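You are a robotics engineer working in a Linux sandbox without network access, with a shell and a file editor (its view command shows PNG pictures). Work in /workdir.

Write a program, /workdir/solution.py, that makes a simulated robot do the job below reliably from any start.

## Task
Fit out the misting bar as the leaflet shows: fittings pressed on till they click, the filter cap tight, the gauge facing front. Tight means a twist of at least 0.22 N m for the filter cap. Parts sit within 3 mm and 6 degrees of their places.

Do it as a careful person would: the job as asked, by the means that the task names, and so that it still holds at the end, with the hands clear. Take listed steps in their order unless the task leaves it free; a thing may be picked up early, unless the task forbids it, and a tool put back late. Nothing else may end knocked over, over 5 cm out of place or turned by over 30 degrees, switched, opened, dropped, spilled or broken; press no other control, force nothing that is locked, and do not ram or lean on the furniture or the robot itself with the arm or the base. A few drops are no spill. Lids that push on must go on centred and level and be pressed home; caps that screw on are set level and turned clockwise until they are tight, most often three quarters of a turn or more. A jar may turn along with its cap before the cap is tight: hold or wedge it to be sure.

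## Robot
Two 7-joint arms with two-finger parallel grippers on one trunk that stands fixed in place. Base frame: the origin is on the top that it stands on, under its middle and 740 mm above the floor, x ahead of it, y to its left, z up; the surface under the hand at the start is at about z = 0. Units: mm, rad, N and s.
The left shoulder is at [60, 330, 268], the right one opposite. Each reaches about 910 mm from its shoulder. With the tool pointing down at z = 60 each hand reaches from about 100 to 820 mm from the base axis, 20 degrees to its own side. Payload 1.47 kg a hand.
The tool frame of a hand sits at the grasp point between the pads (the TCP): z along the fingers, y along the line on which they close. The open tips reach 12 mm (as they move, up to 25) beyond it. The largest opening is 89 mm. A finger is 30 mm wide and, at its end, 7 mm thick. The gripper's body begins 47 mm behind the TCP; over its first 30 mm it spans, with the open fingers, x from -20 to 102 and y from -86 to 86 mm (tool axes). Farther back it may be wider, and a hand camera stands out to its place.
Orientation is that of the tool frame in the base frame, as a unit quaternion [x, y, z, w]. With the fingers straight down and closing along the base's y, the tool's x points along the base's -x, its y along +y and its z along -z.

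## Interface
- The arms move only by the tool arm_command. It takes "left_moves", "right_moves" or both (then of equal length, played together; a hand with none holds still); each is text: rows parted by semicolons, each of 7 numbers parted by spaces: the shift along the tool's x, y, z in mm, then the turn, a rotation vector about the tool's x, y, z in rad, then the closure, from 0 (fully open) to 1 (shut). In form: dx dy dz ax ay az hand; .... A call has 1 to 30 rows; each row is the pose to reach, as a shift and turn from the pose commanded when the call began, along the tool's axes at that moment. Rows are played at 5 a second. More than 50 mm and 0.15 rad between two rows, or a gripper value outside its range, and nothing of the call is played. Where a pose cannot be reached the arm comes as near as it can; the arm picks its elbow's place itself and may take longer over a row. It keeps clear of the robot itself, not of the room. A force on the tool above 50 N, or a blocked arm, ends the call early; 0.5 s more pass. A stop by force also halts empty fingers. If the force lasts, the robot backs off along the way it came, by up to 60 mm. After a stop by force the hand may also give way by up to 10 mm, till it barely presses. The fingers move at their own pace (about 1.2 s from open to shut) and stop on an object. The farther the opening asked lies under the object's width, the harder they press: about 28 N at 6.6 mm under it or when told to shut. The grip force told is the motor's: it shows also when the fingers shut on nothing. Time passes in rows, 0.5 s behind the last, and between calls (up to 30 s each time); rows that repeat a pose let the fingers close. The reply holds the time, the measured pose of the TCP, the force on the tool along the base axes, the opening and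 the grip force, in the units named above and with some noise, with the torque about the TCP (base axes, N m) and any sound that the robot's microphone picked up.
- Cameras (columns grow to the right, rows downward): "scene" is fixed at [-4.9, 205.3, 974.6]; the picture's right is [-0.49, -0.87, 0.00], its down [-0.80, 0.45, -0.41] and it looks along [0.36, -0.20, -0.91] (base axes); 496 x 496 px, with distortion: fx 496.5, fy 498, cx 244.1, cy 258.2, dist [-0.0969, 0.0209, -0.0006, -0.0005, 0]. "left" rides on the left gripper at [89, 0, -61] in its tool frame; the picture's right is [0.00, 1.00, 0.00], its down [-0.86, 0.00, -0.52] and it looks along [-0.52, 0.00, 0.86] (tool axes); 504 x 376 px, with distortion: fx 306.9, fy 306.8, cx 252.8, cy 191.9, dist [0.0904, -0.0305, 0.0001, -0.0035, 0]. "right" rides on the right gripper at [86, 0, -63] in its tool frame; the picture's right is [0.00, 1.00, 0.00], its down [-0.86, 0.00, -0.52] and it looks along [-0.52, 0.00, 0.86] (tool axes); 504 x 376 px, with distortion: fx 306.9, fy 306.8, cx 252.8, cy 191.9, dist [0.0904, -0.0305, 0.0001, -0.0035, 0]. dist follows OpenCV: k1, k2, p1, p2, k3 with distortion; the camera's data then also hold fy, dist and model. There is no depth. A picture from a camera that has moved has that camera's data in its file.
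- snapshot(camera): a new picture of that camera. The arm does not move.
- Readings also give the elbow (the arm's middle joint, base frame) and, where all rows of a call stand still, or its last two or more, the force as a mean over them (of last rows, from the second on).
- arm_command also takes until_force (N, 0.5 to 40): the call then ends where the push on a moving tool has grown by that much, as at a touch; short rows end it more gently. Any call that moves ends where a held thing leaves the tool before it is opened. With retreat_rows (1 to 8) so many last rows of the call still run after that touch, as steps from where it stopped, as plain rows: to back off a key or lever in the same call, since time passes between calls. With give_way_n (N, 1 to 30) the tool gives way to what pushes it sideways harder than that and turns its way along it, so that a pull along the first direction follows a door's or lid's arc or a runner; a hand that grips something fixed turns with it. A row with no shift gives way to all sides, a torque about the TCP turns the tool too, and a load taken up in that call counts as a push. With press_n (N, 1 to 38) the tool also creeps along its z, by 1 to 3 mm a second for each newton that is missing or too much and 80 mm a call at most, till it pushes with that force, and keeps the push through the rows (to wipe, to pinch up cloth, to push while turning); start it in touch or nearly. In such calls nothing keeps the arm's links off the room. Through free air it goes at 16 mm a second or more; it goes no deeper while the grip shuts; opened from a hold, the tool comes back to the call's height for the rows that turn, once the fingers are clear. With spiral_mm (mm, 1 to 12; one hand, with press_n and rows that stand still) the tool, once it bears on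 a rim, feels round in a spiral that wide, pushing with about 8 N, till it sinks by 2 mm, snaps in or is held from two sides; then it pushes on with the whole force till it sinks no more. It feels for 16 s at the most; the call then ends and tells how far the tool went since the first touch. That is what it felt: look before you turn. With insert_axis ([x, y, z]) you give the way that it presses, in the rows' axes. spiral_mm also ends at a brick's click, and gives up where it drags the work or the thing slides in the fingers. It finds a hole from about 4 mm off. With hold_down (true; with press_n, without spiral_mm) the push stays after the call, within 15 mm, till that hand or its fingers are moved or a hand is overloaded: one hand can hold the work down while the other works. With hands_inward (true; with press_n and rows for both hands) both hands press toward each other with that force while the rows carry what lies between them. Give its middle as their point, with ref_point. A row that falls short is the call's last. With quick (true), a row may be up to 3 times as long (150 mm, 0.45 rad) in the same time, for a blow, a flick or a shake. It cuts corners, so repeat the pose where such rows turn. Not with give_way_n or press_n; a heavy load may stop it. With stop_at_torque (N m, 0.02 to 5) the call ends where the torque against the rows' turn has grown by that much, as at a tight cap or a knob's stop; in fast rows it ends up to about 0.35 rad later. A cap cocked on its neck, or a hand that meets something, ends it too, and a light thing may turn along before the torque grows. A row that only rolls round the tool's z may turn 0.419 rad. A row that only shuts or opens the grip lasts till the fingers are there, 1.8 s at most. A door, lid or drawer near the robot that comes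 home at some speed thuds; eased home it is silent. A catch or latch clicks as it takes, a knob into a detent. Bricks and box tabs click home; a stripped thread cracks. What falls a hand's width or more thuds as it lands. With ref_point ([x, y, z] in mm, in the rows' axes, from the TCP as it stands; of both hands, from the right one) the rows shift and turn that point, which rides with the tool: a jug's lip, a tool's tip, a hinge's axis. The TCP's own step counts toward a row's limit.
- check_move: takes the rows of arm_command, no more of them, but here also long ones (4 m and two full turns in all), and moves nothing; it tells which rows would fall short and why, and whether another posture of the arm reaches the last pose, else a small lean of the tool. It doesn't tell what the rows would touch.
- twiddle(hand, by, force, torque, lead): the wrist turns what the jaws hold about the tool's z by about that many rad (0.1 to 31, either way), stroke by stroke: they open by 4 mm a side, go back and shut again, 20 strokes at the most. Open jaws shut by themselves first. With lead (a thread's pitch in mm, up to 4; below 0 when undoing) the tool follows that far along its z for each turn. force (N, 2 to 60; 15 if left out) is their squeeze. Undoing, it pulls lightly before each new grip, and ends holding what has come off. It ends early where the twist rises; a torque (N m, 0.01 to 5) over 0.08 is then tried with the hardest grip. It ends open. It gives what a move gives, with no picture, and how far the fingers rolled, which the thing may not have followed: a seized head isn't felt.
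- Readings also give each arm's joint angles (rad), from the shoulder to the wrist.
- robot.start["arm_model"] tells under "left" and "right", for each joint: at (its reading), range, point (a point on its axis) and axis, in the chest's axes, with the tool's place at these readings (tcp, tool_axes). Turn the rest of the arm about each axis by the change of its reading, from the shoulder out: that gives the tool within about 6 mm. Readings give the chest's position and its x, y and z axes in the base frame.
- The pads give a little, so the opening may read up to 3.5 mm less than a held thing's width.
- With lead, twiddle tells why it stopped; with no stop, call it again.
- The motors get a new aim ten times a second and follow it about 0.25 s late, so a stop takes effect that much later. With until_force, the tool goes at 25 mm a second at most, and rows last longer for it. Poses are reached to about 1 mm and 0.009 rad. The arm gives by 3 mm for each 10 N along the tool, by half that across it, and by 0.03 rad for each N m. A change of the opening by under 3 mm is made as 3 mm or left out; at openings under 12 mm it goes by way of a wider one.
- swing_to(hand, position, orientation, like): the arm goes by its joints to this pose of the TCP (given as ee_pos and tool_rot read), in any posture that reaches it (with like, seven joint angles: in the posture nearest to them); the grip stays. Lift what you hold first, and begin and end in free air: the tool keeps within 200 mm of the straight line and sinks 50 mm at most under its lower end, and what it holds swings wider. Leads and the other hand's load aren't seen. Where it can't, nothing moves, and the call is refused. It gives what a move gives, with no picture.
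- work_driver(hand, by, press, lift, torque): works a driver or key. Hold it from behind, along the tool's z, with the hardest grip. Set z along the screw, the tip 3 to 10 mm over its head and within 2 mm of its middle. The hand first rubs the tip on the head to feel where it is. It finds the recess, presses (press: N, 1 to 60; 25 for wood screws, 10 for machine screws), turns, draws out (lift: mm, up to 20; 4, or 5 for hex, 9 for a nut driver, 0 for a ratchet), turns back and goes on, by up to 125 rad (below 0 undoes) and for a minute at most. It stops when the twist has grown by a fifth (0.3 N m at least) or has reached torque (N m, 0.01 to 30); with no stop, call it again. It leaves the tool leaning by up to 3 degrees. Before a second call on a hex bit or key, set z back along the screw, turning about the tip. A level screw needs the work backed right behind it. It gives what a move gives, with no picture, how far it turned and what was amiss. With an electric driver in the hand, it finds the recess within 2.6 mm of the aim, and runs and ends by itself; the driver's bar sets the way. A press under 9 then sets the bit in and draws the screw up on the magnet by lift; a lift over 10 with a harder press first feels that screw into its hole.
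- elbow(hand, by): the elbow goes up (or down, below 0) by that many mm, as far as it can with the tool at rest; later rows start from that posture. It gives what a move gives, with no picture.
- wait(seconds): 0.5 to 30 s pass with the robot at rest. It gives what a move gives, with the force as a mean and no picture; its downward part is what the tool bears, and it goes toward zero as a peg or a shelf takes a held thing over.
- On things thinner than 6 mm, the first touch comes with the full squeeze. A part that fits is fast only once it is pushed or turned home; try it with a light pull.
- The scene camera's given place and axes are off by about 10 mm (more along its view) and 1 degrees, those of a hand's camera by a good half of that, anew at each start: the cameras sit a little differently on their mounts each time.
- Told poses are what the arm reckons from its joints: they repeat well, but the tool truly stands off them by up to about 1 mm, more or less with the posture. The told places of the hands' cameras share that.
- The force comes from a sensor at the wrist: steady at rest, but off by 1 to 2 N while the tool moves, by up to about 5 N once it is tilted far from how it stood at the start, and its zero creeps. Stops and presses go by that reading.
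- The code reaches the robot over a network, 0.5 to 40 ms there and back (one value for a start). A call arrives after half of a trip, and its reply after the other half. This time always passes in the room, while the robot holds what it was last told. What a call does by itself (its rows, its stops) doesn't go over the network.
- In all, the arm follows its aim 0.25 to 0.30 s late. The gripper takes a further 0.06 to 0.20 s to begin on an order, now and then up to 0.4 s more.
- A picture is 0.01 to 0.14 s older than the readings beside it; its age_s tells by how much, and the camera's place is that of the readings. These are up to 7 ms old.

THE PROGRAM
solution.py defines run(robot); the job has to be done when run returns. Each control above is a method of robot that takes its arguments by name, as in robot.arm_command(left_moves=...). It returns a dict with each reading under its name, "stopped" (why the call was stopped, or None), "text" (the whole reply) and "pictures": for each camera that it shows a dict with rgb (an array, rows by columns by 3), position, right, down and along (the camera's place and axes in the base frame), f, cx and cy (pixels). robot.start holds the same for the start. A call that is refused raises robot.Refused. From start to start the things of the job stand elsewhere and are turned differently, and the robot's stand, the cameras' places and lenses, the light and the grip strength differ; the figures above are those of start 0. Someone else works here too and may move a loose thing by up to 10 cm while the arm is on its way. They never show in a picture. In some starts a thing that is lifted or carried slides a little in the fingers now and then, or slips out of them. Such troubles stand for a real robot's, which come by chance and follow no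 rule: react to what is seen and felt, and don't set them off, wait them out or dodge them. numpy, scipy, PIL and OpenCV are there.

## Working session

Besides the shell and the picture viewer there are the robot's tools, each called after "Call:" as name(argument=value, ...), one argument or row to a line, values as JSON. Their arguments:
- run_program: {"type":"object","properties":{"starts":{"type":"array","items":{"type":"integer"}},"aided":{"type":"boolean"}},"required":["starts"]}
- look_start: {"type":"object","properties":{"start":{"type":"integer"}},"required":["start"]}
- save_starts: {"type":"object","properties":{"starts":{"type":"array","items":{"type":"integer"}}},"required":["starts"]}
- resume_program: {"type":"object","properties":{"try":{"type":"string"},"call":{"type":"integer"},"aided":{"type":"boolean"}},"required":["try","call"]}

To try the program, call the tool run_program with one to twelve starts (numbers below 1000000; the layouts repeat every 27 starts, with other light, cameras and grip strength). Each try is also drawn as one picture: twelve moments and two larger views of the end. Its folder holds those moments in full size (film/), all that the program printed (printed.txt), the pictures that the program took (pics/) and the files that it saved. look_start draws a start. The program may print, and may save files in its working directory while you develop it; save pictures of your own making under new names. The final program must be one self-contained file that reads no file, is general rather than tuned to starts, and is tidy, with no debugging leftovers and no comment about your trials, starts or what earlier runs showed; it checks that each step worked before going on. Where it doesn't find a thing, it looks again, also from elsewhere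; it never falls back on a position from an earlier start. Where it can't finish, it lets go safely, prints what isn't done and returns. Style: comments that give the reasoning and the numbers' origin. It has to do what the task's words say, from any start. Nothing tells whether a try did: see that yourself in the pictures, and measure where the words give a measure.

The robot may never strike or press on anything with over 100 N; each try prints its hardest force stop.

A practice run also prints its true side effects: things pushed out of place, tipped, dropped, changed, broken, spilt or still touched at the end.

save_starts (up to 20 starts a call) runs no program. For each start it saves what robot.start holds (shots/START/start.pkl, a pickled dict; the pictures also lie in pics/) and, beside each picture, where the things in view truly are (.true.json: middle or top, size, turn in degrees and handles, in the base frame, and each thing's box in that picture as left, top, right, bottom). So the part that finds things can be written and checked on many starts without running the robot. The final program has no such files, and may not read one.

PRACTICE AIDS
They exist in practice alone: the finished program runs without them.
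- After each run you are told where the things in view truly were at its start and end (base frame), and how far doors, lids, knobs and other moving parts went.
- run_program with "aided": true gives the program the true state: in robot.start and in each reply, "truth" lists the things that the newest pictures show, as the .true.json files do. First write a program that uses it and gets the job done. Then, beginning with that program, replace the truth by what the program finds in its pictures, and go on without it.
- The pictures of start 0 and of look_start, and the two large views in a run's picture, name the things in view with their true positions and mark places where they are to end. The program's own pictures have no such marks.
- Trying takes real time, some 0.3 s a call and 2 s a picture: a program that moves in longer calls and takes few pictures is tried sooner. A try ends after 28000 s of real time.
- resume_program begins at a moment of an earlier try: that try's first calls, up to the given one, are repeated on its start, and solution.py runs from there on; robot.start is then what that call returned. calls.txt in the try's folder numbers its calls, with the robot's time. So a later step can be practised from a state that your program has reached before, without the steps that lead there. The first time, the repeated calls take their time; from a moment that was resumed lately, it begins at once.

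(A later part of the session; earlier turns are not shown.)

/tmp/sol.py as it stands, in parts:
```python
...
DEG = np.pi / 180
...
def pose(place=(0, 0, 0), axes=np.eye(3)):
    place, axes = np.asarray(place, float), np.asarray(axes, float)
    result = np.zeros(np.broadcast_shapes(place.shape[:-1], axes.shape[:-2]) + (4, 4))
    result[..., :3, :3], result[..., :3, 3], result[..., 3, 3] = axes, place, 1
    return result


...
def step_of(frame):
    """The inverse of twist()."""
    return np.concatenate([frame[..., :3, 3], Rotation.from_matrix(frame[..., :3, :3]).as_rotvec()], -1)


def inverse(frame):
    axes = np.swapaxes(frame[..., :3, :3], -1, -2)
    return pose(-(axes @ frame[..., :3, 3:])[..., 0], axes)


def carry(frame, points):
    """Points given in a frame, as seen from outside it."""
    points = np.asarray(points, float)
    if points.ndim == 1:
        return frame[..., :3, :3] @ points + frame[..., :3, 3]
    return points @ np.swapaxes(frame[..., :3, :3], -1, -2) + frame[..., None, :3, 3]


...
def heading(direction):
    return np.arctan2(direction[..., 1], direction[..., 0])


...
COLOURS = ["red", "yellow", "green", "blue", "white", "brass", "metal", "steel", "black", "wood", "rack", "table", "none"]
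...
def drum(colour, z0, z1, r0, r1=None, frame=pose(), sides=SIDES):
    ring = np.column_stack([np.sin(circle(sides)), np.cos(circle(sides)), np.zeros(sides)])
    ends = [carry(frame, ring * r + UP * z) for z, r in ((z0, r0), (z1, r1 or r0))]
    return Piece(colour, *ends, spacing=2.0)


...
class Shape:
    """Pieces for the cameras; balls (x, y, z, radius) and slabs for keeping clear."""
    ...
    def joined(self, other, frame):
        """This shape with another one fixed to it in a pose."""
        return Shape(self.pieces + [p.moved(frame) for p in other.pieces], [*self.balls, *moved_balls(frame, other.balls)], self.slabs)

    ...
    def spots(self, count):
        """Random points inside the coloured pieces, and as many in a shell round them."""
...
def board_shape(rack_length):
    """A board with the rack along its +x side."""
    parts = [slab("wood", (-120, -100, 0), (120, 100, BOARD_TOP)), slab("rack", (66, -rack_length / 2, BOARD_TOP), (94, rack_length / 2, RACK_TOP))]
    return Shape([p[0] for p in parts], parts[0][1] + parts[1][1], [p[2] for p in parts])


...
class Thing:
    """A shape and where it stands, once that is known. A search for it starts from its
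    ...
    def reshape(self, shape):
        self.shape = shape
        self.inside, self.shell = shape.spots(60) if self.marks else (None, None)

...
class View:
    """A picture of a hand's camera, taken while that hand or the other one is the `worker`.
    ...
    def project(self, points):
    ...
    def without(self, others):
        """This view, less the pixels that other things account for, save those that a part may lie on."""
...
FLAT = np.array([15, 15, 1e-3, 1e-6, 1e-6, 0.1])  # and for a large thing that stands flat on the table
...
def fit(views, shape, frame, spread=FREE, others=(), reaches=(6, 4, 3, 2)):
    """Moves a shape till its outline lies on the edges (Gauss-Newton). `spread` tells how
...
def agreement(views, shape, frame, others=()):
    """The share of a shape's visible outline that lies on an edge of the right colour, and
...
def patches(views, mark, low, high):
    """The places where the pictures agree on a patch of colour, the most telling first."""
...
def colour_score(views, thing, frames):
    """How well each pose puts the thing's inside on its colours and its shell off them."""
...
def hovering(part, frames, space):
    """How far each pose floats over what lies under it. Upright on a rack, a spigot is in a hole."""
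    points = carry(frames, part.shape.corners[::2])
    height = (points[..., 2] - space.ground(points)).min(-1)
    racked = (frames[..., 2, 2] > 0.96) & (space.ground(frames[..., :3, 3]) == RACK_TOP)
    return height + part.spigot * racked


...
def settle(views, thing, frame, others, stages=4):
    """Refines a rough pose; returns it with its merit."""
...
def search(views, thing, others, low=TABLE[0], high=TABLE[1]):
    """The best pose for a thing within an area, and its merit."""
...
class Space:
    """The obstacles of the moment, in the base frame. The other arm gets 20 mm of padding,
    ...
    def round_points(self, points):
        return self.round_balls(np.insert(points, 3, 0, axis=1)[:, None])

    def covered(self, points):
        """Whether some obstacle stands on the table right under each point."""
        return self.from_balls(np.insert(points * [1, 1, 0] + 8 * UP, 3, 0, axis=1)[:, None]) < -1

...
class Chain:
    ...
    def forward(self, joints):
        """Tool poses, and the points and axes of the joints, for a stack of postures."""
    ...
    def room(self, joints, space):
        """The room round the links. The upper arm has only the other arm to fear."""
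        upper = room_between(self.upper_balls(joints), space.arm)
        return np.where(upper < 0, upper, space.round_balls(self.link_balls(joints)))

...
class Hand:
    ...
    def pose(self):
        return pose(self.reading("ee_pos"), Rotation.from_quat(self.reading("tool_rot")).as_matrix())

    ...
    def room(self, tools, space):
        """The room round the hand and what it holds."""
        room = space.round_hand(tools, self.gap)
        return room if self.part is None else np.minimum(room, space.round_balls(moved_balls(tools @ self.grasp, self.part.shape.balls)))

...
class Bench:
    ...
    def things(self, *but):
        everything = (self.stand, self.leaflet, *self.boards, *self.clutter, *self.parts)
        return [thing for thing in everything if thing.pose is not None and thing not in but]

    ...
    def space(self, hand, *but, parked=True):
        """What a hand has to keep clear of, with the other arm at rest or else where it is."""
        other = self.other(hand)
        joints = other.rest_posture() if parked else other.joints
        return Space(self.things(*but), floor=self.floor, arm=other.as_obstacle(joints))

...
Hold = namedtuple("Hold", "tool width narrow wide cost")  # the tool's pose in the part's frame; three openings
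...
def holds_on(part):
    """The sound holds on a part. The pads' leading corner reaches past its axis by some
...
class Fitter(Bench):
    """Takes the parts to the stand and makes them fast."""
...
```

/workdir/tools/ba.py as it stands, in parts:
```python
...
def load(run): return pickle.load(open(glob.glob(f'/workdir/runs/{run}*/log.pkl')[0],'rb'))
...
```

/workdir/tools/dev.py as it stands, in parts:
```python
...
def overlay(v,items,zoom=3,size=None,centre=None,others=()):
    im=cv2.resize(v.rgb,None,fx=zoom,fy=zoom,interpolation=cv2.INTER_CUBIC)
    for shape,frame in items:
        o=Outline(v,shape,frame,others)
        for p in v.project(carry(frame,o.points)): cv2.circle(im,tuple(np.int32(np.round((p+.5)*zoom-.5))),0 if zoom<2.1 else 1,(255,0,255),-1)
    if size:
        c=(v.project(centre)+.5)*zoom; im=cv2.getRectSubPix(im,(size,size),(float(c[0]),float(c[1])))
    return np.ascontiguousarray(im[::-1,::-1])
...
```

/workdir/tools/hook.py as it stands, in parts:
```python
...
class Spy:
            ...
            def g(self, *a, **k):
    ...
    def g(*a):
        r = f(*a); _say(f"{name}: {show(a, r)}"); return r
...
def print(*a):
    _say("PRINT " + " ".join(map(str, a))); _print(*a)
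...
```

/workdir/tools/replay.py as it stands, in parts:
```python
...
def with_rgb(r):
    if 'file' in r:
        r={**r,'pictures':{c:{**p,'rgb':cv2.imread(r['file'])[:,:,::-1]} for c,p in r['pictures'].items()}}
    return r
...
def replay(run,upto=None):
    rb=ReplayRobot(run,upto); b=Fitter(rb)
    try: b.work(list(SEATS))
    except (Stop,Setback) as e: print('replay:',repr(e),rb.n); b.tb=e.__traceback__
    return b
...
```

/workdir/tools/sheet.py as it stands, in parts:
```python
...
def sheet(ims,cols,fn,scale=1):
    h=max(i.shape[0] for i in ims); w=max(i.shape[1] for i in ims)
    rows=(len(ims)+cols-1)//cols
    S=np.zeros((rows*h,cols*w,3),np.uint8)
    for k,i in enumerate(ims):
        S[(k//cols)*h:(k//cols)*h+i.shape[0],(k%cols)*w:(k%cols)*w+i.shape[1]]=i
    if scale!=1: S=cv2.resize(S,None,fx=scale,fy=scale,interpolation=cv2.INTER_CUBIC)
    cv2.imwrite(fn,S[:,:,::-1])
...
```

View /workdir/view/a.png

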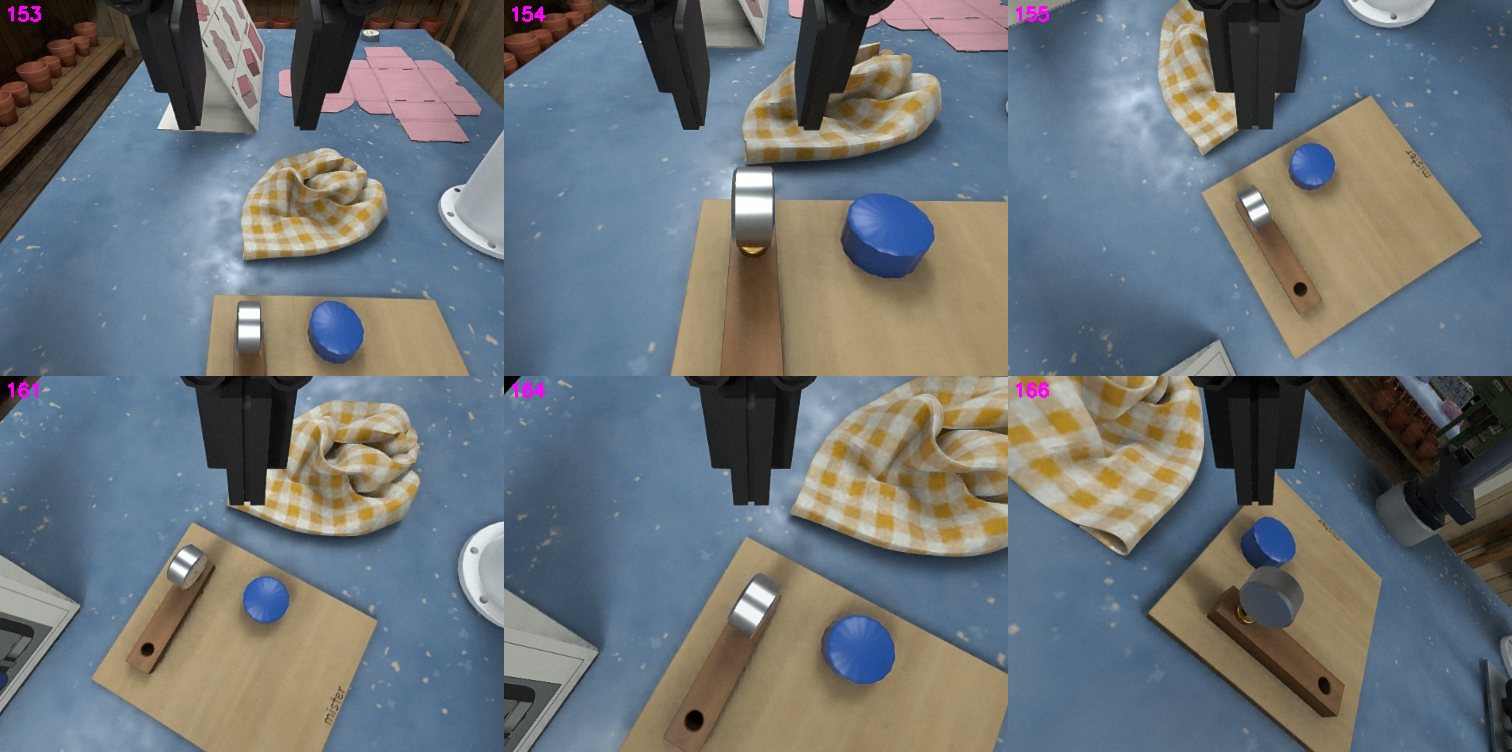

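```bash
cd /workdir && sed -n 1,260p src/c_vision.py
```

```text
# --------------------------------------------------------------------------------------
# Seeing. Pictures become maps of how well each pixel fits each colour of the kit; a thing
# is located by laying its outline on the edges of these maps in several pictures at once.
# --------------------------------------------------------------------------------------


def ramp(value, zero, one):
    return np.clip((value - zero) / (one - zero), 0, 1)


TABLE_TINT = np.array([-0.18, 0.16])  # the table's log ratios of red and blue to green, in white light


def colour_maps(rgb, casts):
    """Membership from 0 to 1 in each colour. Log ratios to green don't change with shade;
    the ramps lie in the gaps between the materials' measured ratios. `casts` gathers the
    camera's colour cast, picture by picture, as read from the table."""
    level = np.log(cv2.GaussianBlur(rgb.astype(np.float32), (0, 0), 0.6) + 8)
    u, v = level[..., 0] - level[..., 1], level[..., 2] - level[..., 1]
    bluish = (v - u > 0.22) & (v - u < 0.55)
    if bluish.mean() > 0.15:
        casts.append([np.median(u[bluish]), np.median(v[bluish])] - TABLE_TINT)
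    cast = np.float32(np.median(casts, 0) if casts else (0, 0))
    u, v, light = u - cast[0], v - cast[1], level.max(-1)
    light = light - np.median(light)
    gold, redness, blueness = -u - v, u + 0.5 * v, v + 0.4 * u
    grey = ramp(np.hypot(u - 0.035, v + 0.055), 0.19, 0.12)  # warmed by light from the boards
    warm = ramp(u, -0.15, 0) * ramp(redness, 0.35, 0.2)
    maps = {
        "red": ramp(redness, 0.22, 0.42),
        "yellow": warm * ramp(gold, 0.35, 0.7),
        "brass": warm * ramp(gold, 0.17, 0.29) * ramp(gold, 1.0, 0.7),
        "green": ramp(gold, 0.25, 0.55) * ramp(u, 0, -0.2),
        "blue": ramp(blueness, 0.15, 0.27) * ramp(u, 0.2, 0.05),
        "white": grey * ramp(light, -0.3, 0.1),
        "metal": grey,
        "steel": grey,
        "black": ramp(light, -0.45, -0.85) * ramp(np.hypot(u, v), 0.45, 0.25),
        "wood": warm * ramp(v, -0.1, -0.18) * ramp(gold, 0.35, 0.22) * ramp(u - 0.2 * light, 0.3, 0.2),
        "rack": warm * ramp(u - 0.2 * light, 0.17, 0.27) * ramp(gold, 0.28, 0.18),
        "table": ramp(v - u, 0.08, 0.2) * ramp(blueness, 0.27, 0.15),
        "none": np.zeros_like(u),
    }
    return np.uint8(np.stack([maps[c] for c in COLOURS]) * 255)


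def sample(image, pixels):
    """Bilinear look-up at pixels (rows, columns, 2); zero outside the picture."""
    return cv2.remap(image, pixels.astype(np.float32), None, cv2.INTER_LINEAR).astype(np.float32)


class View:
    """A picture of a hand's camera, taken while that hand or the other one is the `worker`.
    `open` marks the pixels that no hand or load hides, `past_fingers` those that may show the load."""

    def __init__(self, picture, hand, worker):
        self.hand, self.tool, self.told = hand, worker.pose, told_camera(picture)
        self.rgb = np.ascontiguousarray(picture["rgb"])
        self.maps = colour_maps(self.rgb, hand.casts)
        self.focal = np.array([picture["f"], picture.get("fy", picture["f"])])
        self.centre = np.array([picture["cx"], picture["cy"]])
        self.lens = np.asarray(picture.get("dist", np.zeros(5)), float)
        self.open = np.zeros(self.rgb.shape[:2], np.uint8)
        self.open[2:-2, 2:-2] = 255
        # More is left out round the fingers while the camera's place on the hand is still uncertain.
        for corners in finger_corners(hand.gap)[[0, 1, 2, 4, 5, 6]]:
            self.cover(self.open, carry(hand.pose, swollen(corners, 0 if hand.calibrated else 9)))
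        self.past_fingers = self.open.copy()
        near_side = np.sign(carry(inverse(self.tool), self.eye)[1])
        for corners in hand_corners(worker.gap) if worker is not hand else ():
            for image in [self.open] + [self.past_fingers] * int(near_side * corners[:, 1].mean() > -1):
                self.cover(image, carry(self.tool, swollen(corners, 1)))
        for piece in worker.part.shape.pieces if worker.part else ():
            self.cover(self.open, carry(self.tool @ worker.grasp, swollen(piece.corners, 2)))

    @property
    def camera(self):
        return self.told @ self.hand.correction

    @property
    def eye(self):
        return self.camera[:3, 3]

    def project(self, points):
        local = carry(inverse(self.camera), points)
        # Points far outside the field of view are held at its rim, where the lens model still holds.
        flat = np.clip(local[..., :2] / np.maximum(local[..., 2:], 1e-3), -1.3, 1.3)
        x, y = flat[..., 0], flat[..., 1]
        k1, k2, p1, p2, k3 = self.lens
        square = x * x + y * y
        radial = 1 + square * (k1 + square * (k2 + square * k3))
        bent = np.stack([x * radial + 2 * p1 * x * y + p2 * (square + 2 * x * x),
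                         y * radial + 2 * p2 * x * y + p1 * (square + 2 * y * y)], -1)
        return bent * self.focal + self.centre

    def cover(self, image, corners):
        """Blanks the outline of a convex solid."""
        if carry(inverse(self.camera), corners)[:, 2].min() > 5:
            cv2.fillConvexPoly(image, cv2.convexHull(np.int32(np.round(self.project(corners)))), 0)

    def without(self, others):
        """This view, less the pixels that other things account for, save those that a part may lie on."""
        view = copy.copy(self)
        view.open = self.open.copy()
        for other in others:
            for piece in (piece for piece in other.shape.pieces if not other.flat or piece.corners[:, 2].max() > RACK_TOP):
                self.cover(view.open, carry(other.pose, piece.corners))
        return view

    def of_load(self, part, stand, others):
        """This view in the worker's tool frame, for the part that it holds; None if the stand
        doesn't show. The camera is put where the stand in this very picture says it is, which
        takes out the errors of both arms. Whatever else has the part's colour is left out."""
        seen = fit([self], stand.shape, stand.pose, SIGHTED, others)
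        if agreement([self], stand.shape, seen, others)[0] < MATCHED:
            return None
        view, alike = copy.copy(self), set(part.shape.colours) - {"black", "none"}
        view.open, view.told = self.past_fingers.copy(), stand.pose @ inverse(seen) @ self.told
        for other in (stand, *others):
            for piece in (piece for piece in other.shape.pieces if piece.colour in alike):
                view.cover(view.open, carry(other.pose, swollen(piece.corners, 1.5)))
        view.told = inverse(self.tool) @ view.told
        return view

    def colour_at(self, colours, pixels):
        """Membership of each pixel (nearest look-up) in its colour, and whether it is in view."""
        rows, columns = self.open.shape
        u = np.clip(pixels[..., 0] + 0.5, 0, columns - 1).astype(int)
        v = np.clip(pixels[..., 1] + 0.5, 0, rows - 1).astype(int)
        return self.maps[colours, v, u] / 255, self.open[v, u] > 0


def struck(shape, eye, points, reach, colours=None):
    """Whether the line from the eye through each point, `reach` times as long, meets a piece
    (of the point's colour, if colours are given). All in the shape's frame."""
    rays = (points - eye) * reach
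    towards = shape.middles - eye
    along = np.clip(rays @ towards.T / dot(rays, rays)[:, None], 0, 1)
    near = dot(towards, towards) - 2 * along * (rays @ towards.T) + along ** 2 * dot(rays, rays)[:, None] < shape.radii ** 2
    ray, piece = np.nonzero(near if colours is None else near & (colours[:, None] == shape.colours))
    height = (shape.planes[..., :3] @ eye + shape.planes[..., 3])[piece]
    rate = (shape.planes[piece, :, :3] @ rays[ray, :, None])[..., 0]
    share = -height / np.where(np.abs(rate) < 1e-9, 1e-9, rate)
    enter = np.where(rate < -1e-9, share, 0).max(1, initial=0)
    leave = np.where(rate >= -1e-9, share, 1).min(1, initial=1)
    result = np.zeros(len(points), bool)
    result[ray[enter < leave]] = True
    return result


class Outline:
    """The points of a shape's outline that a view shows, with the way out of it at each."""

    def __init__(self, view, shape, frame, others=()):
        self.view = view
        eye = carry(inverse(frame), view.eye)
        sight = shape.points - eye
        facing = dot(shape.normals, sight[:, None])
        colours = shape.colours[shape.owner]
        rim = np.flatnonzero((facing[:, 0] * facing[:, 1] < 0) & (colours != "none"))
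        points, colours = shape.points[rim], colours[rim]
        out = unit(np.cross(shape.tangents[rim], sight[rim]))
        out *= np.sign(dot(out, shape.normals[rim].sum(1)))[:, None]
        # A point counts if nothing hides it, and if no piece of its own colour lies beside it.
        lifted = points + 0.1 * out - 0.4 * unit(sight[rim])
        beside = points + out * length(sight[rim])[:, None] * 1.5 / view.focal[0]
        shown = ~struck(shape, eye, lifted, 1) & ~struck(shape, eye, beside, 2, colours)
        self.whole = shown.sum()
        for other in others:
            into = inverse(other.pose)
            shown &= ~struck(other.shape, carry(into, view.eye), carry(into @ frame, lifted), 0.99)
        shown &= view.colour_at(0, view.project(carry(frame, points)))[1]
        self.points, self.out = points[shown], out[shown]
        self.colours = np.array([COLOURS.index(c) for c in colours[shown]], int)
        self.pieces = shape.owner[rim][shown]

    def match(self, frame, reach):
        """Searches `reach` pixels in and out for the edge at which each point's colour ends.
        Returns the points, their pixels per mm of motion, the edges' offsets and their clarity."""
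        view = self.view
        points, out = carry(frame, self.points), self.out @ frame[:3, :3].T
        pixels = view.project(points)
        way = view.project(points + 0.1 * out) - pixels
        offsets = np.arange(-reach - 2, reach + 2.1, 0.5)
        line = pixels[:, None] + unit(way)[:, None] * offsets[:, None]
        member = np.zeros(line.shape[:2], np.float32)
        for colour in np.unique(self.colours):
            member[self.colours == colour] = sample(view.maps[colour], line[self.colours == colour]) / 255
        rgb, in_view = sample(view.rgb, line), sample(view.open, line) > 250
        # The colour must end within 2 px of the edge; the picture's own slope then places it finely.
        ending = np.maximum(member[:, :-8] - member[:, 8:], 0) * (in_view[:, :-8] & in_view[:, 8:])
        slope = length(rgb[:, 6:-2] - rgb[:, 2:-6])
        offsets = offsets[4:-4]
        rating = ending * np.sqrt(slope) * np.exp(-0.5 * (offsets / reach) ** 2)
        best, row = rating.argmax(1), np.arange(len(points))
        near = np.abs(offsets - offsets[best, None]) <= 1.5
        peak = np.maximum(slope - 0.7 * (slope * near).max(1, keepdims=True), 0) * near + 1e-6 * near
        clarity = ending[row, best] * ramp(slope[row, best], 4, 14)
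        return points, out * 10 * length(way)[:, None], peak @ offsets / peak.sum(1), clarity


FREE = np.array([8, 8, 8, 0.4, 0.4, 0.4])  # how far a first guess may be off: mm and rad, along the base axes
RESTING = np.array([8, 8, 0.2, 1e-3, 1e-3, 0.4])  # the same for a part that rests on a level surface
FLAT = np.array([15, 15, 1e-3, 1e-6, 1e-6, 0.1])  # and for a large thing that stands flat on the table
SIGHTED = np.array([2, 2, 1, 0.003, 0.003, 0.006])  # how far a known thing may seem off through an arm's own errors
IN_HAND = np.array([3, 1.2, 3, 0.04, 0.1, 0.04])  # a part between the pads, along the tool's axes
MATCHED = 0.24  # the least agreement of a thing that is there; an empty place matches about 0.1 by chance


def outlines(views, shape, frame, others=()):
    found = [Outline(view, shape, frame, others) for view in views]
    return [o for o in found if len(o.points) >= 6]


def edge_equations(outline, frame, reach, pivot):
    """The weighted rows that tie a small motion about the pivot to the edges found."""
    points, rate, offset, clarity = outline.match(frame, reach)
    weight = np.sqrt(clarity / (1 + (offset / (0.35 * reach)) ** 2))
    # The errors of one picture go together, so its points count as 30 at the most.
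    weight *= np.sqrt(min(1, 30 / len(points))) / 0.4
    return np.hstack([rate, np.cross(points - pivot, rate)]) * weight[:, None], offset * weight


def fit(views, shape, frame, spread=FREE, others=(), reaches=(6, 4, 3, 2)):
    """Moves a shape till its outline lies on the edges (Gauss-Newton). `spread` tells how
    far it is likely to be from the pose given."""
    moved = np.zeros(6)
    for reach in reaches:
        seen = outlines(views, shape, frame, others)
        for _ in range(2 if seen else 0):
            pivot = carry(frame, shape.middle)
            rows, offsets = (np.concatenate(part) for part in zip(*(edge_equations(o, frame, reach, pivot) for o in seen)))
            rows = rows * spread
            step = np.linalg.solve(rows.T @ rows + np.eye(6), rows.T @ offsets - moved)
            moved += step
            frame = about(pivot, spread * step) @ frame
    return frame


def agreement(views, shape, frame, others=()):
    """The share of a shape's visible outline that lies on an edge of the right colour, and
    how many whole outlines the pictures show between them."""
    shares, weights = [], []
    for outline in outlines(views, shape, frame, others):
        _, _, offset, clarity = outline.match(frame, 3)
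        # Bare steel often mirrors what lies beside it, so a missing edge there says little.
        trust = np.where(outline.colours == COLOURS.index("steel"), 0.3, 1)
        shares.append(np.average(np.sqrt(clarity) * np.exp(-0.5 * (offset / 1.2) ** 2), weights=trust))
        weights.append(len(offset) / outline.whole)
    # A quarter of a picture of no agreement is counted in, so that a glimpse proves little.
    return np.dot(shares, weights) / (sum(weights) + 0.25), sum(weights)


TABLE = (80, -650), (640, 780)  # the corners of the area in which the job's things may be
MOUNT = np.array([8, 8, 8, 0.012, 0.012, 0.012])  # how far a camera may sit off its told place, by the task's figures


def reconcile(hand, sightings, thing):
```

```bash
cd /workdir && sed -n 260,500p src/c_vision.py
```

```text
def reconcile(hand, sightings, thing):
    """A first guess at a camera's true place, from the poses that single pictures give a thing."""
    first = levelled(sightings[0][1])
    pixels = np.array([view.project(carry(frame, thing.shape.middles)) for view, frame in sightings])

    def misfit(moved):
        hand.correction, thing.pose = twist(moved[:6] * MOUNT), first @ twist(moved[6:] * FLAT)
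        seen = np.array([view.project(carry(thing.pose, thing.shape.middles)) for view, _ in sightings])
        return np.r_[(seen - pixels).ravel() / 5, moved]

    misfit(least_squares(misfit, np.zeros(12), loss="soft_l1").x)


def calibrate(hand, views, things, reaches=(8, 5, 3, 2, 2)):
    """Finds the camera's true place on its hand together with the poses of flat-standing
    things: only the right place makes pictures from different sides agree."""
    size = 6 * len(things)
    spread = np.r_[np.tile(FLAT, len(things)), MOUNT]
    moved = np.r_[np.zeros(size), step_of(hand.correction)] / spread
    for reach in reaches:
        seen = [(k, o) for k, t in enumerate(things) for o in outlines(views, t.shape, t.pose)]
        for _ in range(3):
            normal, right = np.eye(size + 6), -moved
            for k, outline in seen:
                thing, view = things[k], outline.view
                rows, offsets = edge_equations(outline, thing.pose, reach, thing.middle)
                full = np.zeros((len(rows), size + 6))
                full[:, 6 * k:6 * k + 6] = rows
                if view.hand is hand:
                    about_eye = np.hstack([rows[:, :3], rows[:, 3:] + np.cross(thing.middle - view.eye, rows[:, :3])])
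                    full[:, size:] = -about_eye @ np.kron(np.eye(2), view.camera[:3, :3])
                full *= spread
                normal, right = normal + full.T @ full, right + full.T @ offsets
            step = np.linalg.solve(normal, right)
            moved, step = moved + step, (step * spread).reshape(-1, 6)
            for thing, own in zip(things, step):
                thing.pose = about(thing.middle, own) @ thing.pose
            hand.correction = hand.correction @ twist(step[-1])


def patches(views, mark, low, high):
    """The places where the pictures agree on a patch of colour, the most telling first."""
    colour, width, height = mark
    xs, ys = (np.arange(low[k], high[k], width / 5) for k in (0, 1))
    points = np.stack(np.meshgrid(xs, ys, [height], indexing="ij"), -1)[:, :, 0]
    total, seen = 0, 0.5
    for view in views:
        member, shown = view.colour_at(COLOURS.index(colour), view.project(points))
        total, seen = total + member * shown, seen + shown
    share = total / seen
    # A patch of the right width stands out from its surroundings; a wide area does not.
    rating = cv2.GaussianBlur(share, (0, 0), 1.5) - 0.8 * cv2.GaussianBlur(share, (0, 0), 6)
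    peaks = (rating == cv2.dilate(rating, np.ones((9, 9)))) & (rating > 0.07) & (seen > 1)
    return points[peaks][np.argsort(-rating[peaks])]


def sight_stand(view, stand):
    """The stand's pose by one picture of a camera that is not yet calibrated, and its agreement.
    The three coloured rings stand evenly in a row; the fit may also move it up, down and askew."""
    found = [patches([view], (colour, 22, 50), *TABLE)[:8] for colour in RISERS]
    green, yellow, red = (places[k] for places, k in zip(found, grid(*[np.arange(len(places)) for places in found])))
    misfit = length(green + red - 2 * yellow) + 0.5 * np.abs(length(red - green) - RINGS["red"] + RINGS["green"])
    frames = [pose(yellow[k] * [1, 1, 0]) @ turn(UP, heading(red[k] - green[k])) @ pose((-RINGS["yellow"], -ROW, 0))
              for k in np.argsort(misfit)[:3] if misfit[k] < 25]
    frames = [fit([view], stand.shape, frame, FLAT + [0, 0, 10, 0.012, 0.012, 0], (), (12, 8, 5, 3, 2)) for frame in frames]
    return max(((frame, agreement([view], stand.shape, frame)[0]) for frame in frames), key=lambda f: f[1], default=(None, 0))


def colour_score(views, thing, frames):
    """How well each pose puts the thing's inside on its colours and its shell off them."""
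    means = []
    for spots in (thing.inside, thing.shell):
        points, total, seen = carry(frames, spots[:, :3]), 0, 0.3
        for view in views:
            member, shown = view.colour_at(spots[:, 3].astype(int), view.project(points))
            total, seen = total + member * shown, seen + shown
        counted = (frames[..., 2:3, 2] < 0.96) | (spots[:, 2] > thing.spigot - 1)  # an upright spigot is hidden
        means.append(dot(total / seen, counted) / counted.sum(-1))
    return means[0] - 0.5 * means[1]


def hovering(part, frames, space):
    """How far each pose floats over what lies under it. Upright on a rack, a spigot is in a hole."""
    points = carry(frames, part.shape.corners[::2])
    height = (points[..., 2] - space.ground(points)).min(-1)
    racked = (frames[..., 2, 2] > 0.96) & (space.ground(frames[..., :3, 3]) == RACK_TOP)
    return height + part.spigot * racked


def buried(thing, frame, others):
    """Whether a thing in this pose would reach well into another, as the leaflet's drawings would."""
    points = carry(frame, thing.shape.corners[::3] * 0.8 + thing.shape.middle * 0.2)
    return any(np.mean(o.shape.depth(carry(inverse(o.pose), points)).max(1) > 0.5) > 0.15
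               for o in others if thing.flat or o.name != "board")


def apart(thing, frame, other):
    """How far the ends of a thing's axis (of a flat thing: its corners) lie apart in two poses."""
    marks = thing.shape.corners if thing.flat else thing.shape.middle * [[0], [2]]
    return length(carry(frame, marks) - carry(other, marks)).max()


def rough_poses(views, thing, mark, place, space):
    """Climbs toward the best colour score from many orientations at a patch, each by 30
    random steps at a time. Returns every climber's score and pose."""
    frames = turn(UP, thing.yaws)
    if not thing.flat:
        frames = np.concatenate([frames @ turn(X, 90 * DEG), turn(UP, np.arange(7) * np.pi / 7), frames[:1] @ turn(Y, np.pi)])
    spots = thing.inside[thing.inside[:, 3] == COLOURS.index(mark[0]), :3]
    frames = pose((place - carry(frames, RANDOM.choice(spots, 30))) * [1, 1, 0], frames[:, None, :3, :3])
    size = length(thing.shape.corners - thing.shape.middle).max()
    stir = max(mark[1], 18) * np.r_[0.15, 0.15, 0, np.array([not thing.flat, not thing.flat, 1]) * 0.15 / size]
    for scale in (1, 1, 0.7, 0.5, 0.3, 0):
        frames = frames.reshape(-1, 4, 4)
        if not thing.flat:
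            frames = raised(frames, -hovering(thing, frames, space))
        scores = colour_score(views, thing, frames).reshape(-1, 30)
        best = frames[30 * np.arange(len(scores)) + scores.argmax(1)]
        steps = RANDOM.normal(size=(len(best), 30, 6)) * stir * scale * (np.arange(30) > 0)[:, None]
        frames = about(carry(best, thing.shape.middle)[:, None], steps) @ best[:, None]
    return list(zip(scores.max(1), best))


def facing_views(views, place, count):
    """The pictures that show a place largest."""
    showing = [v for v in views if v.colour_at(0, v.project(place[None]))[1][0]]
    return sorted(showing, key=lambda v: length(v.eye - place))[:count]


def merit(views, thing, frame, others):
    """How sure it is that a thing stands in a pose: by its edges, its colours and its footing."""
    score = (agreement(views, thing.shape, frame, others)[0] + colour_score(views, thing, frame)) / 2
    if not thing.flat:
        space = Space(others)
        score -= 0.03 * max(abs(hovering(thing, frame, space)) - 3, 0) + space.covered(carry(frame, thing.shape.middle[None]))[0]
    # Seen from above, a part looks much the same on its head, but seldom stands so.
    return score - buried(thing, frame, others) - (frame[2, 2] < -0.5) * (0.3 if thing.squat else 0.06)


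def laid_down(part, frame, space):
    """The nearest pose in which a part rests on what lies under it, which tells its tilt
    better than pictures from above do. None if there is none, as when an edge props it up."""
    downs = part.rests @ frame[:3, :3].T
    down, middle = downs[downs[:, 2].argmin()], carry(frame, part.shape.middle)
    frame = about(middle, np.r_[0, 0, 0, swivel(down, -UP)]) @ frame
    height = hovering(part, frame, space)
    level = space.ground(carry(frame, part.shape.corners)).max() == space.ground(middle)
    return raised(frame, -height) if level and abs(height) < 5 and angle(down, -UP) < 30 * DEG else None


def settle(views, thing, frame, others, stages=4):
    """Refines a rough pose; returns it with its merit."""
    spread, reaches = (FLAT, (12, 8, 5, 3)) if thing.flat else (FREE, (6, 4, 3, 2))
    frame = fit(views, thing.shape, frame, spread, others, reaches[:stages])
    score = merit(views, thing, frame, others)
    resting = None if thing.flat else laid_down(thing, frame, Space(others))
    if resting is not None:
        resting = fit(views, thing.shape, resting, RESTING, others, reaches[stages - 2:stages])
        rested = merit(views, thing, resting, others)
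        if rested > score - 0.08:  # a free fit always does a little better
            return resting, rested
    return frame, score


def search(views, thing, others, low=TABLE[0], high=TABLE[1]):
    """The best pose for a thing within an area, and its merit."""
    others = [t for t in others if t.pose is not None and t is not thing]
    views = [view.without(others) for view in views]
    space = Space(others)
    rough = []
    for mark in thing.marks:
        places = patches(views, mark, low, high)
        for place in places[(space.round_points(places) > 0) & ~space.covered(places)][:3]:
            near = views if thing.flat else facing_views(views, place, 6)
            rough += [(score, frame, near) for score, frame in rough_poses(near, thing, mark, place, space)
                      if not buried(thing, frame, others)]
    # Colours tell the place well but the orientation poorly: the edges decide among the best.
    distinct = []
    for score, frame, near in sorted(rough, key=lambda r: -r[0]):
        if len(distinct) < 12 and all(apart(thing, frame, other) > 8 for other, _ in distinct):
            distinct.append((frame, near))
    tried = sorted(((*settle(near, thing, frame, others, 2), near) for frame, near in distinct), key=lambda t: -t[1])
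    return max((settle(near, thing, frame, others) for frame, _, near in tried[:3]), key=lambda f: f[1], default=(None, 0))


def locate_load(views, part, grasp):
    """Where a held part is in the tool's frame, and its agreement. Besides the grasp given,
    the best of many slides and swivels along the pads are tried."""
    x, z, tilt = grid(np.arange(-12, 13, 3), np.arange(-12, 13, 3), np.arange(-40, 41, 10) * DEG)
    starts = about((0, 0, 18), np.column_stack([x, 0 * x, z, 0 * x, tilt, 0 * x])) @ grasp
    frames = [fit(views, part.shape, start, IN_HAND) for start in (grasp, *starts[np.argsort(-colour_score(views, part, starts))[:4]])]
    scores = [agreement(views, part.shape, frame)[0] - 0.004 * apart(part, frame, grasp) for frame in frames]
    return frames[np.argmax(scores)], max(scores)


def doubt(views, shape, frame):
    """How far across its axis a held part's foot may be off, by the edges found: one sigma, in mm."""
    rows = np.vstack([np.diag(1 / IN_HAND), *(edge_equations(o, frame, 2, frame[:3, 3])[0] for o in outlines(views, shape, frame))])
    across = frame[:3, :2]
    return np.sqrt(np.linalg.eigvalsh(across.T @ np.linalg.inv(rows.T @ rows)[:3, :3] @ across)[-1])


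def choose_rack(views, board):
    """Gives a board the rack, long or short, that the pictures show on it."""
    shapes = [board_shape(rack_length) for rack_length in RACK_LENGTHS]
    fits = [(shape, fit(views, shape, board.pose @ turn(UP, half), FLAT, (), (8, 5, 3))) for shape in shapes for half in (0, np.pi)]
    board.shape, board.pose = max(fits, key=lambda found: agreement(views, *found)[0])


def needle_contrast(view, face):
    """How much darker than its flanks the line is on which a dial's needle rests: from the
    hub down to the left. `face` has its origin in the middle of that side of the gauge."""
    along, aside, right, up = np.meshgrid(np.arange(0, 13), [0, -5, 5], np.arange(-2, 2.1, 0.5), np.arange(-2, 2.1), indexing="ij")
    points = np.stack([right + (aside - along) * 0.707, up - (aside + along) * 0.707, 0 * up], -1)
    pixels = view.project(carry(face, points.reshape(-1, 3))).reshape(13 * 3, -1, 2)
    level = np.log(sample(view.rgb, pixels)[..., 1] + 8).reshape(13, 3, -1)
    return np.max(np.median(level[:, 1:].min(1) - level[:, 0], 0))


def find_clutter(views, known):
    """Whatever else is large and stands on the table, as balls: a block of 16 mm cells from
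    which every cell is carved away through which a picture shows the table."""
    cells = np.stack(np.meshgrid(np.arange(70, 660, 16), np.arange(-800, 800, 16), np.arange(8, 280, 16), indexing="ij"), -1)
    points = cells.reshape(-1, 3)
    seen, bare = np.zeros((2, len(points)))
    for view in views:
        member, shown = view.colour_at(COLOURS.index("table"), view.project(points))
        seen, bare = seen + shown, bare + member * shown
    solid = ((seen >= 2) & (bare < 0.8)).reshape(cells.shape[:3])
    feet = cells[:, :, 0].reshape(-1, 3)
    clear_of_known = Space(known, floor=-np.inf).round_points(feet) > 25
    # Loose parts are under 64 mm wide and so don't count.
    solid[..., 0] = ndimage.binary_opening(solid[..., 0] & clear_of_known.reshape(solid.shape[:2]), np.ones((4, 4)))
    solid = np.logical_and.accumulate(solid, axis=2)
    skin = solid & ~ndimage.binary_erosion(solid)
    clutter = Thing("clutter", Shape([drum("none", -2, -1, 1)], np.insert(cells[skin], 3, 13, axis=1)), [])
    clutter.pose = pose()
    return clutter
```

```bash
cd /workdir && cat > tools/state.py <<'EOF'
"""exec this. R=Run(dir): R.bench(call) = Fitter in the state of the last snapshot at/before call; R.view(n) = snapshot number n."""
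exec(open('/workdir/tools/replay.py').read())
class Run:
    def __init__(s,run):
        run=run if run.startswith('/') else (glob.glob(f'/workdir/data/*/{run}')+glob.glob(f'/workdir/runs/{run}'))[0]
        s.dir=run; s.start,s.log=pickle.load(open(run+'/log.pkl','rb')); s.states=pickle.load(open(run+'/states.pkl','rb')) if os.path.exists(run+'/states.pkl') else {}
        fs=sorted((f for f in glob.glob(run+'/pics/*.png') if not os.path.basename(f).startswith('000_')),key=lambda f:int(os.path.basename(f).split('_')[0]))
        s.snaps=[i for i,l in enumerate(s.log) if l[0]=='snapshot']
        for i,f in zip(s.snaps,fs): s.log[i][2]['file']=f
        class RB:
            class Refused(Exception): pass
            start=s.start
        s.b=Fitter(RB())
        s.base=s.b.stand.shape; s.allparts=list(s.b.parts)
    def reading(s,call):
        for name,k,r in s.log[:call][::-1]:
            if name not in('snapshot','check_move') and not isinstance(r,str): return r
        return s.start
    def bench(s,call=None,part=None,holds=False):
        b=s.b
        if part: st=s.states[part]; call=st['call']
        else: st=s.log[max(i for i in s.snaps if i<call)][2]['state']
        b.link.reply=s.reading(call); P={p.name:p for p in s.allparts}
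        shape=s.base
        for n,m in st['done'].items(): shape=shape.joined(P[n].shape,m)
        b.stand.reshape(shape); b.parts=[p for p in s.allparts if p.name not in st['done']]
        for t in (b.stand,b.leaflet,*b.parts): t.pose=st['poses'][t.name]
        for p in b.parts:
            p.mounted=st['mounted'][p.name]
            if holds and not p.holds: p.holds=holds_on(p)
        for t,(f,l) in zip(b.boards,st['boards']): t.shape,t.pose=board_shape(l),f
        if s.states:
            c=Thing("clutter", Shape([drum("none", -2, -1, 1)], next(iter(s.states.values()))['clutter']), []); c.pose=pose(); b.clutter=[c]
        b.floor=st['floor']
        for h in b.hands:
            h.correction=st['corr'][h.side]; h.calibrated=True; h.casts=[st['casts'][h.side]]*50 if st['casts'][h.side] is not None else []; h.opening=st['opening'][h.side]; h.part=None; h.commanded=h.pose
            if h.side==st['hand']:
                b.hand=h
                if st['held']: h.part,h.grasp,h.hold=P[st['held'][0]],st['held'][1],Hold(*st['held'][2])
        s.P=P
        return b
    def view(s,n):
        i=s.snaps[n-1]; b=s.bench(i+1); side=s.log[i][1]['camera']; h=b.hands[side=='right']
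        v=View(with_rgb(s.log[i][2])['pictures'][side],h,b.hand); v.truth={t['name']:t for t in s.log[i][2].get('truth',[])}
        return v
EOF
cat > /tmp/t.py <<'EOF'
exec(open('/workdir/tools/state.py').read())
R=Run('032_start22')
true=R.bench(717).parts; true=R.P['gauge'].pose.copy()
for ns in ([155,156,157],[161,162,163],[164,165,166],[161,162,163,164,165,166]):
    V=[R.view(n) for n in ns]; b=R.bench(746); g=R.P['gauge']; g.pose=None; o=b.things()
    f,sc=search(V,g,o,np.array([310,-210]),np.array([430,-90]))
    f2,s2=settle([v.without(o) for v in V],g,true,o)
    Vw=[v.without(o) for v in V]
    print(ns,'search',round(sc,2),f is not None and carry(f,g.shape.middle),f is not None and round(f[2,2],2),'| true',round(s2,2),carry(f2,g.shape.middle),'agree',[round(agreement([v],g.shape,f2,o)[0],2) for v in Vw],'colour',[round(colour_score([v],g,f2),2) for v in Vw], 'hover',hovering(g,f2,Space(o)))
V=[R.view(n) for n in (155,156,157,164,165,166)]
ims=[overlay(v,[(g.shape,true)],4,330,carry(true,g.shape.middle)) for v in V]
ms=[np.ascontiguousarray(np.dstack([cv2.getRectSubPix(cv2.resize(v.maps[COLOURS.index(c)],None,fx=4,fy=4),(330,330),tuple(map(float,(v.project(carry(true,g.shape.middle))+.5)*4))) for c in('brass','metal','rack')])[::-1,::-1]) for v in V]
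sheet(ims+ms,6,'/workdir/view/a.png',0.8)
EOF
python3 /tmp/t.py
```

```text
[155, 156, 157] search 0.43 [ 370.38 -148.66   45.76] 1.0 | true 0.45 [ 370.38 -148.65   45.76] agree [np.float64(0.36), np.float64(0.58), np.float64(0.59)] colour [np.float64(0.24), np.float64(0.32), np.float64(0.17)] hover -0.5393344541202083
[161, 162, 163] search 0.41 [ 370.7  -148.55   45.76] 1.0 | true 0.43 [ 370.7  -148.55   45.76] agree [np.float64(0.34), np.float64(0.58), np.float64(0.4)] colour [np.float64(0.19), np.float64(0.4), np.float64(0.29)] hover -0.5414104141527432
[164, 165, 166] search 0.39 [ 370.51 -148.66   46.02] 1.0 | true 0.41 [ 370.51 -148.67   46.02] agree [np.float64(0.34), np.float64(0.43), np.float64(0.53)] colour [np.float64(0.23), np.float64(0.34), np.float64(0.22)] hover -0.2816332235449721
[161, 162, 163, 164, 165, 166] search 0.42 [ 370.55 -148.6    45.79] 1.0 | true 0.44 [ 370.55 -148.6    45.8 ] agree [np.float64(0.34), np.float64(0.58), np.float64(0.39), np.float64(0.34), np.float64(0.42), np.float64(0.53)] colour [np.float64(0.19), np.float64(0.4), np.float64(0.3), np.float64(0.23), np.float64(0.34), np.float64(0.22)] hover -0.5077695144685883
```

View /workdir/view/a.png

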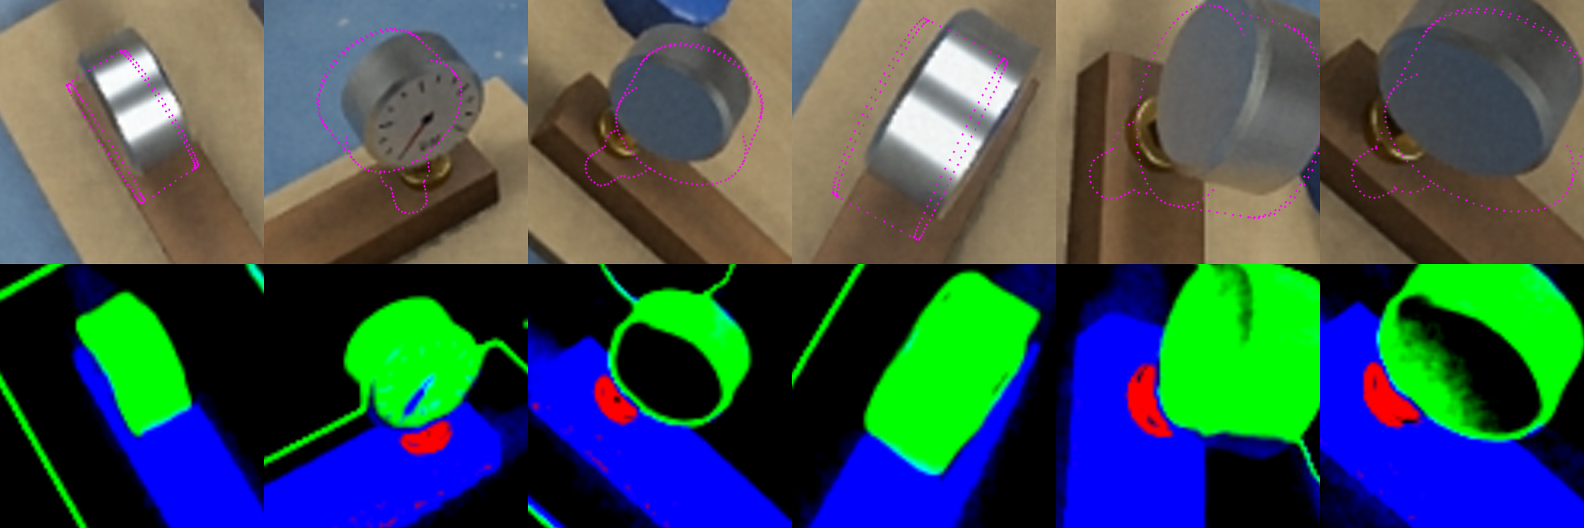

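```bash
cd /workdir && cat > /tmp/t.py <<'EOF'
exec(open('/workdir/tools/state.py').read())
R=Run('032_start22')
for ns,lo,hi in (([155,156,157],(145,-362),(605,98)),([164,165,166,161,162,163],(311,-208),(431,-88))):
    V=[R.view(n) for n in ns]; b=R.bench(746); g=R.P['gauge']; g.pose=None; o=b.things()
    out=[]
    for k in range(8):
        g.reshape(g.shape)
        t0=time.time(); f,sc=search(V,g,o,np.array(lo),np.array(hi)); out.append((round(float(sc),2),round(float(f[2,2]),1)))
    print(ns,out,time.time()-t0)
    Vw=[v.without(o) for v in V]; sp=Space(o)
    for m in g.marks:
        pl=patches(Vw,m,np.array(lo),np.array(hi)); print(m,pl[:5].round().tolist(),(sp.round_points(pl)>0)[:5],sp.covered(pl)[:5])
for ns in ([153,154],[155,156,157],[161,162,163]):
    V=[R.view(n) for n in ns]; b=R.bench(746); bd=b.boards[1]
    f=fit(V,bd.shape,bd.pose,FLAT,(),(12,8,5,3,2)); print(ns,step_of(inverse(bd.pose)@f),agreement(V,bd.shape,f))
EOF
python3 /tmp/t.py; cat data/032/032_start22/calls.txt | sed -n '775,784p' | cut -c1-250
```

```text
[155, 156, 157] [(0.48, 1.0), (0.46, 1.0), (0.47, 1.0), (0.47, 1.0), (0.47, 1.0), (0.46, 1.0), (0.49, 1.0), (0.47, 1.0)] 1.8945484161376953
('brass', 14, 15) [[313.0, -272.0, 15.0], [321.0, -300.0, 15.0], [243.0, -323.0, 15.0], [246.0, -354.0, 15.0], [377.0, -317.0, 15.0]] [False False False False False] [ True  True  True  True  True]
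('brass', 14, 33) [[296.0, -337.0, 33.0], [285.0, -284.0, 33.0], [274.0, -314.0, 33.0], [237.0, -300.0, 33.0], [265.0, -345.0, 33.0]] [ True  True  True False  True] [ True  True  True  True  True]
('metal', 30, 62) [[145.0, -38.0, 62.0], [367.0, -146.0, 62.0], [271.0, -326.0, 62.0], [301.0, -362.0, 62.0], [463.0, -50.0, 62.0]] [ True  True  True  True  True] [False False  True  True False]
[164, 165, 166, 161, 162, 163] [(0.43, 1.0), (0.44, 1.0), (0.42, 1.0), (0.45, 1.0), (0.42, 1.0), (0.43, 1.0), (0.44, 1.0), (0.32, 1.0)] 2.259126663208008
('brass', 14, 15) [[367.0, -149.0, 15.0]] [False] [False]
('brass', 14, 33) [[378.0, -149.0, 33.0]] [ True] [False]
('metal', 30, 62) [[371.0, -148.0, 62.0]] [ True] [False]
[153, 154] [-0.2   1.59 -0.    0.   -0.    0.  ] (np.float64(0.5676924707894847), np.float64(0.8733333333333333))
[155, 156, 157] [-3.1  -1.99 -0.   -0.   -0.   -0.03] (np.float64(0.6948915034643869), np.float64(2.6730769230769234))
[161, 162, 163] [-2.69 -2.21 -0.   -0.   -0.   -0.04] (np.float64(0.6566833780215341), np.float64(2.5624375624375624))
```

```bash
cd /workdir && cat > /tmp/t.py <<'EOF'
exec(open('/workdir/tools/replay.py').read())
_s=search
def search(views,thing,others,*a):
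    r=_s(views,thing,others,*a)
    if thing.name=='gauge':
        print('search',len(views),round(r[1],2),None if r[0] is None else (carry(r[0],thing.shape.middle),r[0][2,2]),flush=True)
        if len(views)==6: pickle.dump((thing.inside,thing.shell),open('/tmp/spots.pkl','wb'))
    return r
t0=time.time(); b=replay('/workdir/data/032/032_start22',748); print(time.time()-t0)
EOF
timeout 560 python3 /tmp/t.py > /tmp/replay22.txt 2>&1 &
cat > /tmp/t2.py <<'EOF'
exec(open('/workdir/tools/state.py').read())
R=Run('032_start5'); b=R.bench(part='tap'); b.link.reply=R.reading(642); h=b.hands[1]
print('leaflet',b.leaflet.pose[:3,3],heading(b.leaflet.pose[:3,0])/DEG,'tap',R.P['tap'].middle)
for i in R.snaps[:12]:
    for t in R.log[i][2].get('truth',[]):
        if t['name']=='leaflet': print(t); break
    else: continue
    break
k=R.log[642][1]; print(k)
sp=b.space(h); J=np.linspace(h.joints,k['like'],15); T=h.chain.forward(J)[0]
for j,t,r,r2 in zip(J,T,h.room(T,sp),h.chain.room(J,sp)): print(t[:3,3].round(),round(r),round(r2),carry(inverse(b.leaflet.pose),carry(t,(0,0,25))).round())
print(R.log[642][2]['text'][:600])
EOF
python3 /tmp/t2.py; wait; cat /tmp/replay22.txt
```

```text
leaflet [476.39 -26.56   0.  ] -0.9125531910842192 tap [257.09 342.02  16.08]
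{'name': 'leaflet', 'centre': [571.0, -26.0, 133.0], 'size': [420.0, 193.0, 265.0], 'yaw': -91.0, 'tilt': 0, 'foot_top_z': [0.0, 265.0]}
{'hand': 'right', 'position': [257.092803258214, 342.0200710022818, 159.3176775076389], 'like': [1.2858213585527674, 0.990113463416728, 0.0, 0.7428362347501193, 3.843617493037854e-05, 1.4087514224227178, -1.226256837184779], 'orientation': [0.3096078114986927, 0.9508643441348422, -4.5930631230200694e-05, -1.5438570258999865e-06]}
[ 619. -164.  296.] 5 132 [ 143. -136.  271.]
[ 616. -121.  287.] -1 125 [139. -93. 263.]
[609. -77. 279.] 0 118 [131. -50. 254.]
[598. -34. 270.] 4 112 [120.  -7. 245.]
[583.   8. 261.] 12 109 [105.  36. 236.]
[565.  50. 252.] 13 109 [ 86.  77. 227.]
[544.  91. 243.] 26 115 [ 64. 118. 218.]
[518. 131. 233.] 30 126 [ 39. 157. 208.]
[490. 168. 223.] 30 138 [ 10. 194. 198.]
[458. 204. 213.] 30 138 [-22. 229. 188.]
[423. 237. 203.] 30 139 [-58. 262. 178.]
[385. 268. 192.] 30 140 [-96. 293. 167.]
[345. 296. 181.] 30 114 [-137.  320.  156.]
[302. 321. 170.] 30 72 [-180.  344.  145.]
[257. 342. 159.] -14 28 [-225.  365.  134.]
t: 1228.3
left_ee_pos: [-185.5, 444.5, 342.9]
left_tool_rot: [0.893, 0.287, 0.255, 0.237]
left_contact_force: [1.0, -1.4, -0.1]
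left_wrist_torque: [0.18, 0.15, 0.07]
left_finger_gap: 0.0
left_gripper_force: 22.8
left_joint angles: [-2.588, -0.099, -0.11, 1.848, -0.005, 2.101, -2.073]
left_elbow: [37.0, 337.0, 565.0]
right_ee_pos: [616.1, -120.5, 287.7]
right_tool_rot: [0.926, 0.374, -0.046, 0.002]
right_contact_force: [0.1, -0.3, 0.6]
right_wrist_torque: [0.03, 0.01, -0.03]
right_finger_gap: 47.4
right_gripper_force: 0.1
right_joint angles: [0.353, 0.529, 0.017, 1.133, -0.014, 1.573, -0.401]
r
search 24 0.4 (array([ 374.89, -142.99,   45.81]), np.float64(0.9999999404592858))
screen: no longer in place: gauge
screen: the screen is not in its seat
screen: the screen is nowhere to be seen
gauge: the gauge slipped out
search 3 0.27 (array([106.02, -20.41,  36.  ]), np.float64(0.999999999273359))
search 3 0.16 (array([115.4 , 260.1 ,  29.47]), np.float64(0.9998567653815307))
search 3 0.41 (array([ 370.99, -148.61,   45.83]), np.float64(0.9999999849570602))
search 6 0.28 (array([ 371.54, -148.22,   46.09]), np.float64(0.9999999946006529))
replay: Stop('end') 748
191.00486969947815
```

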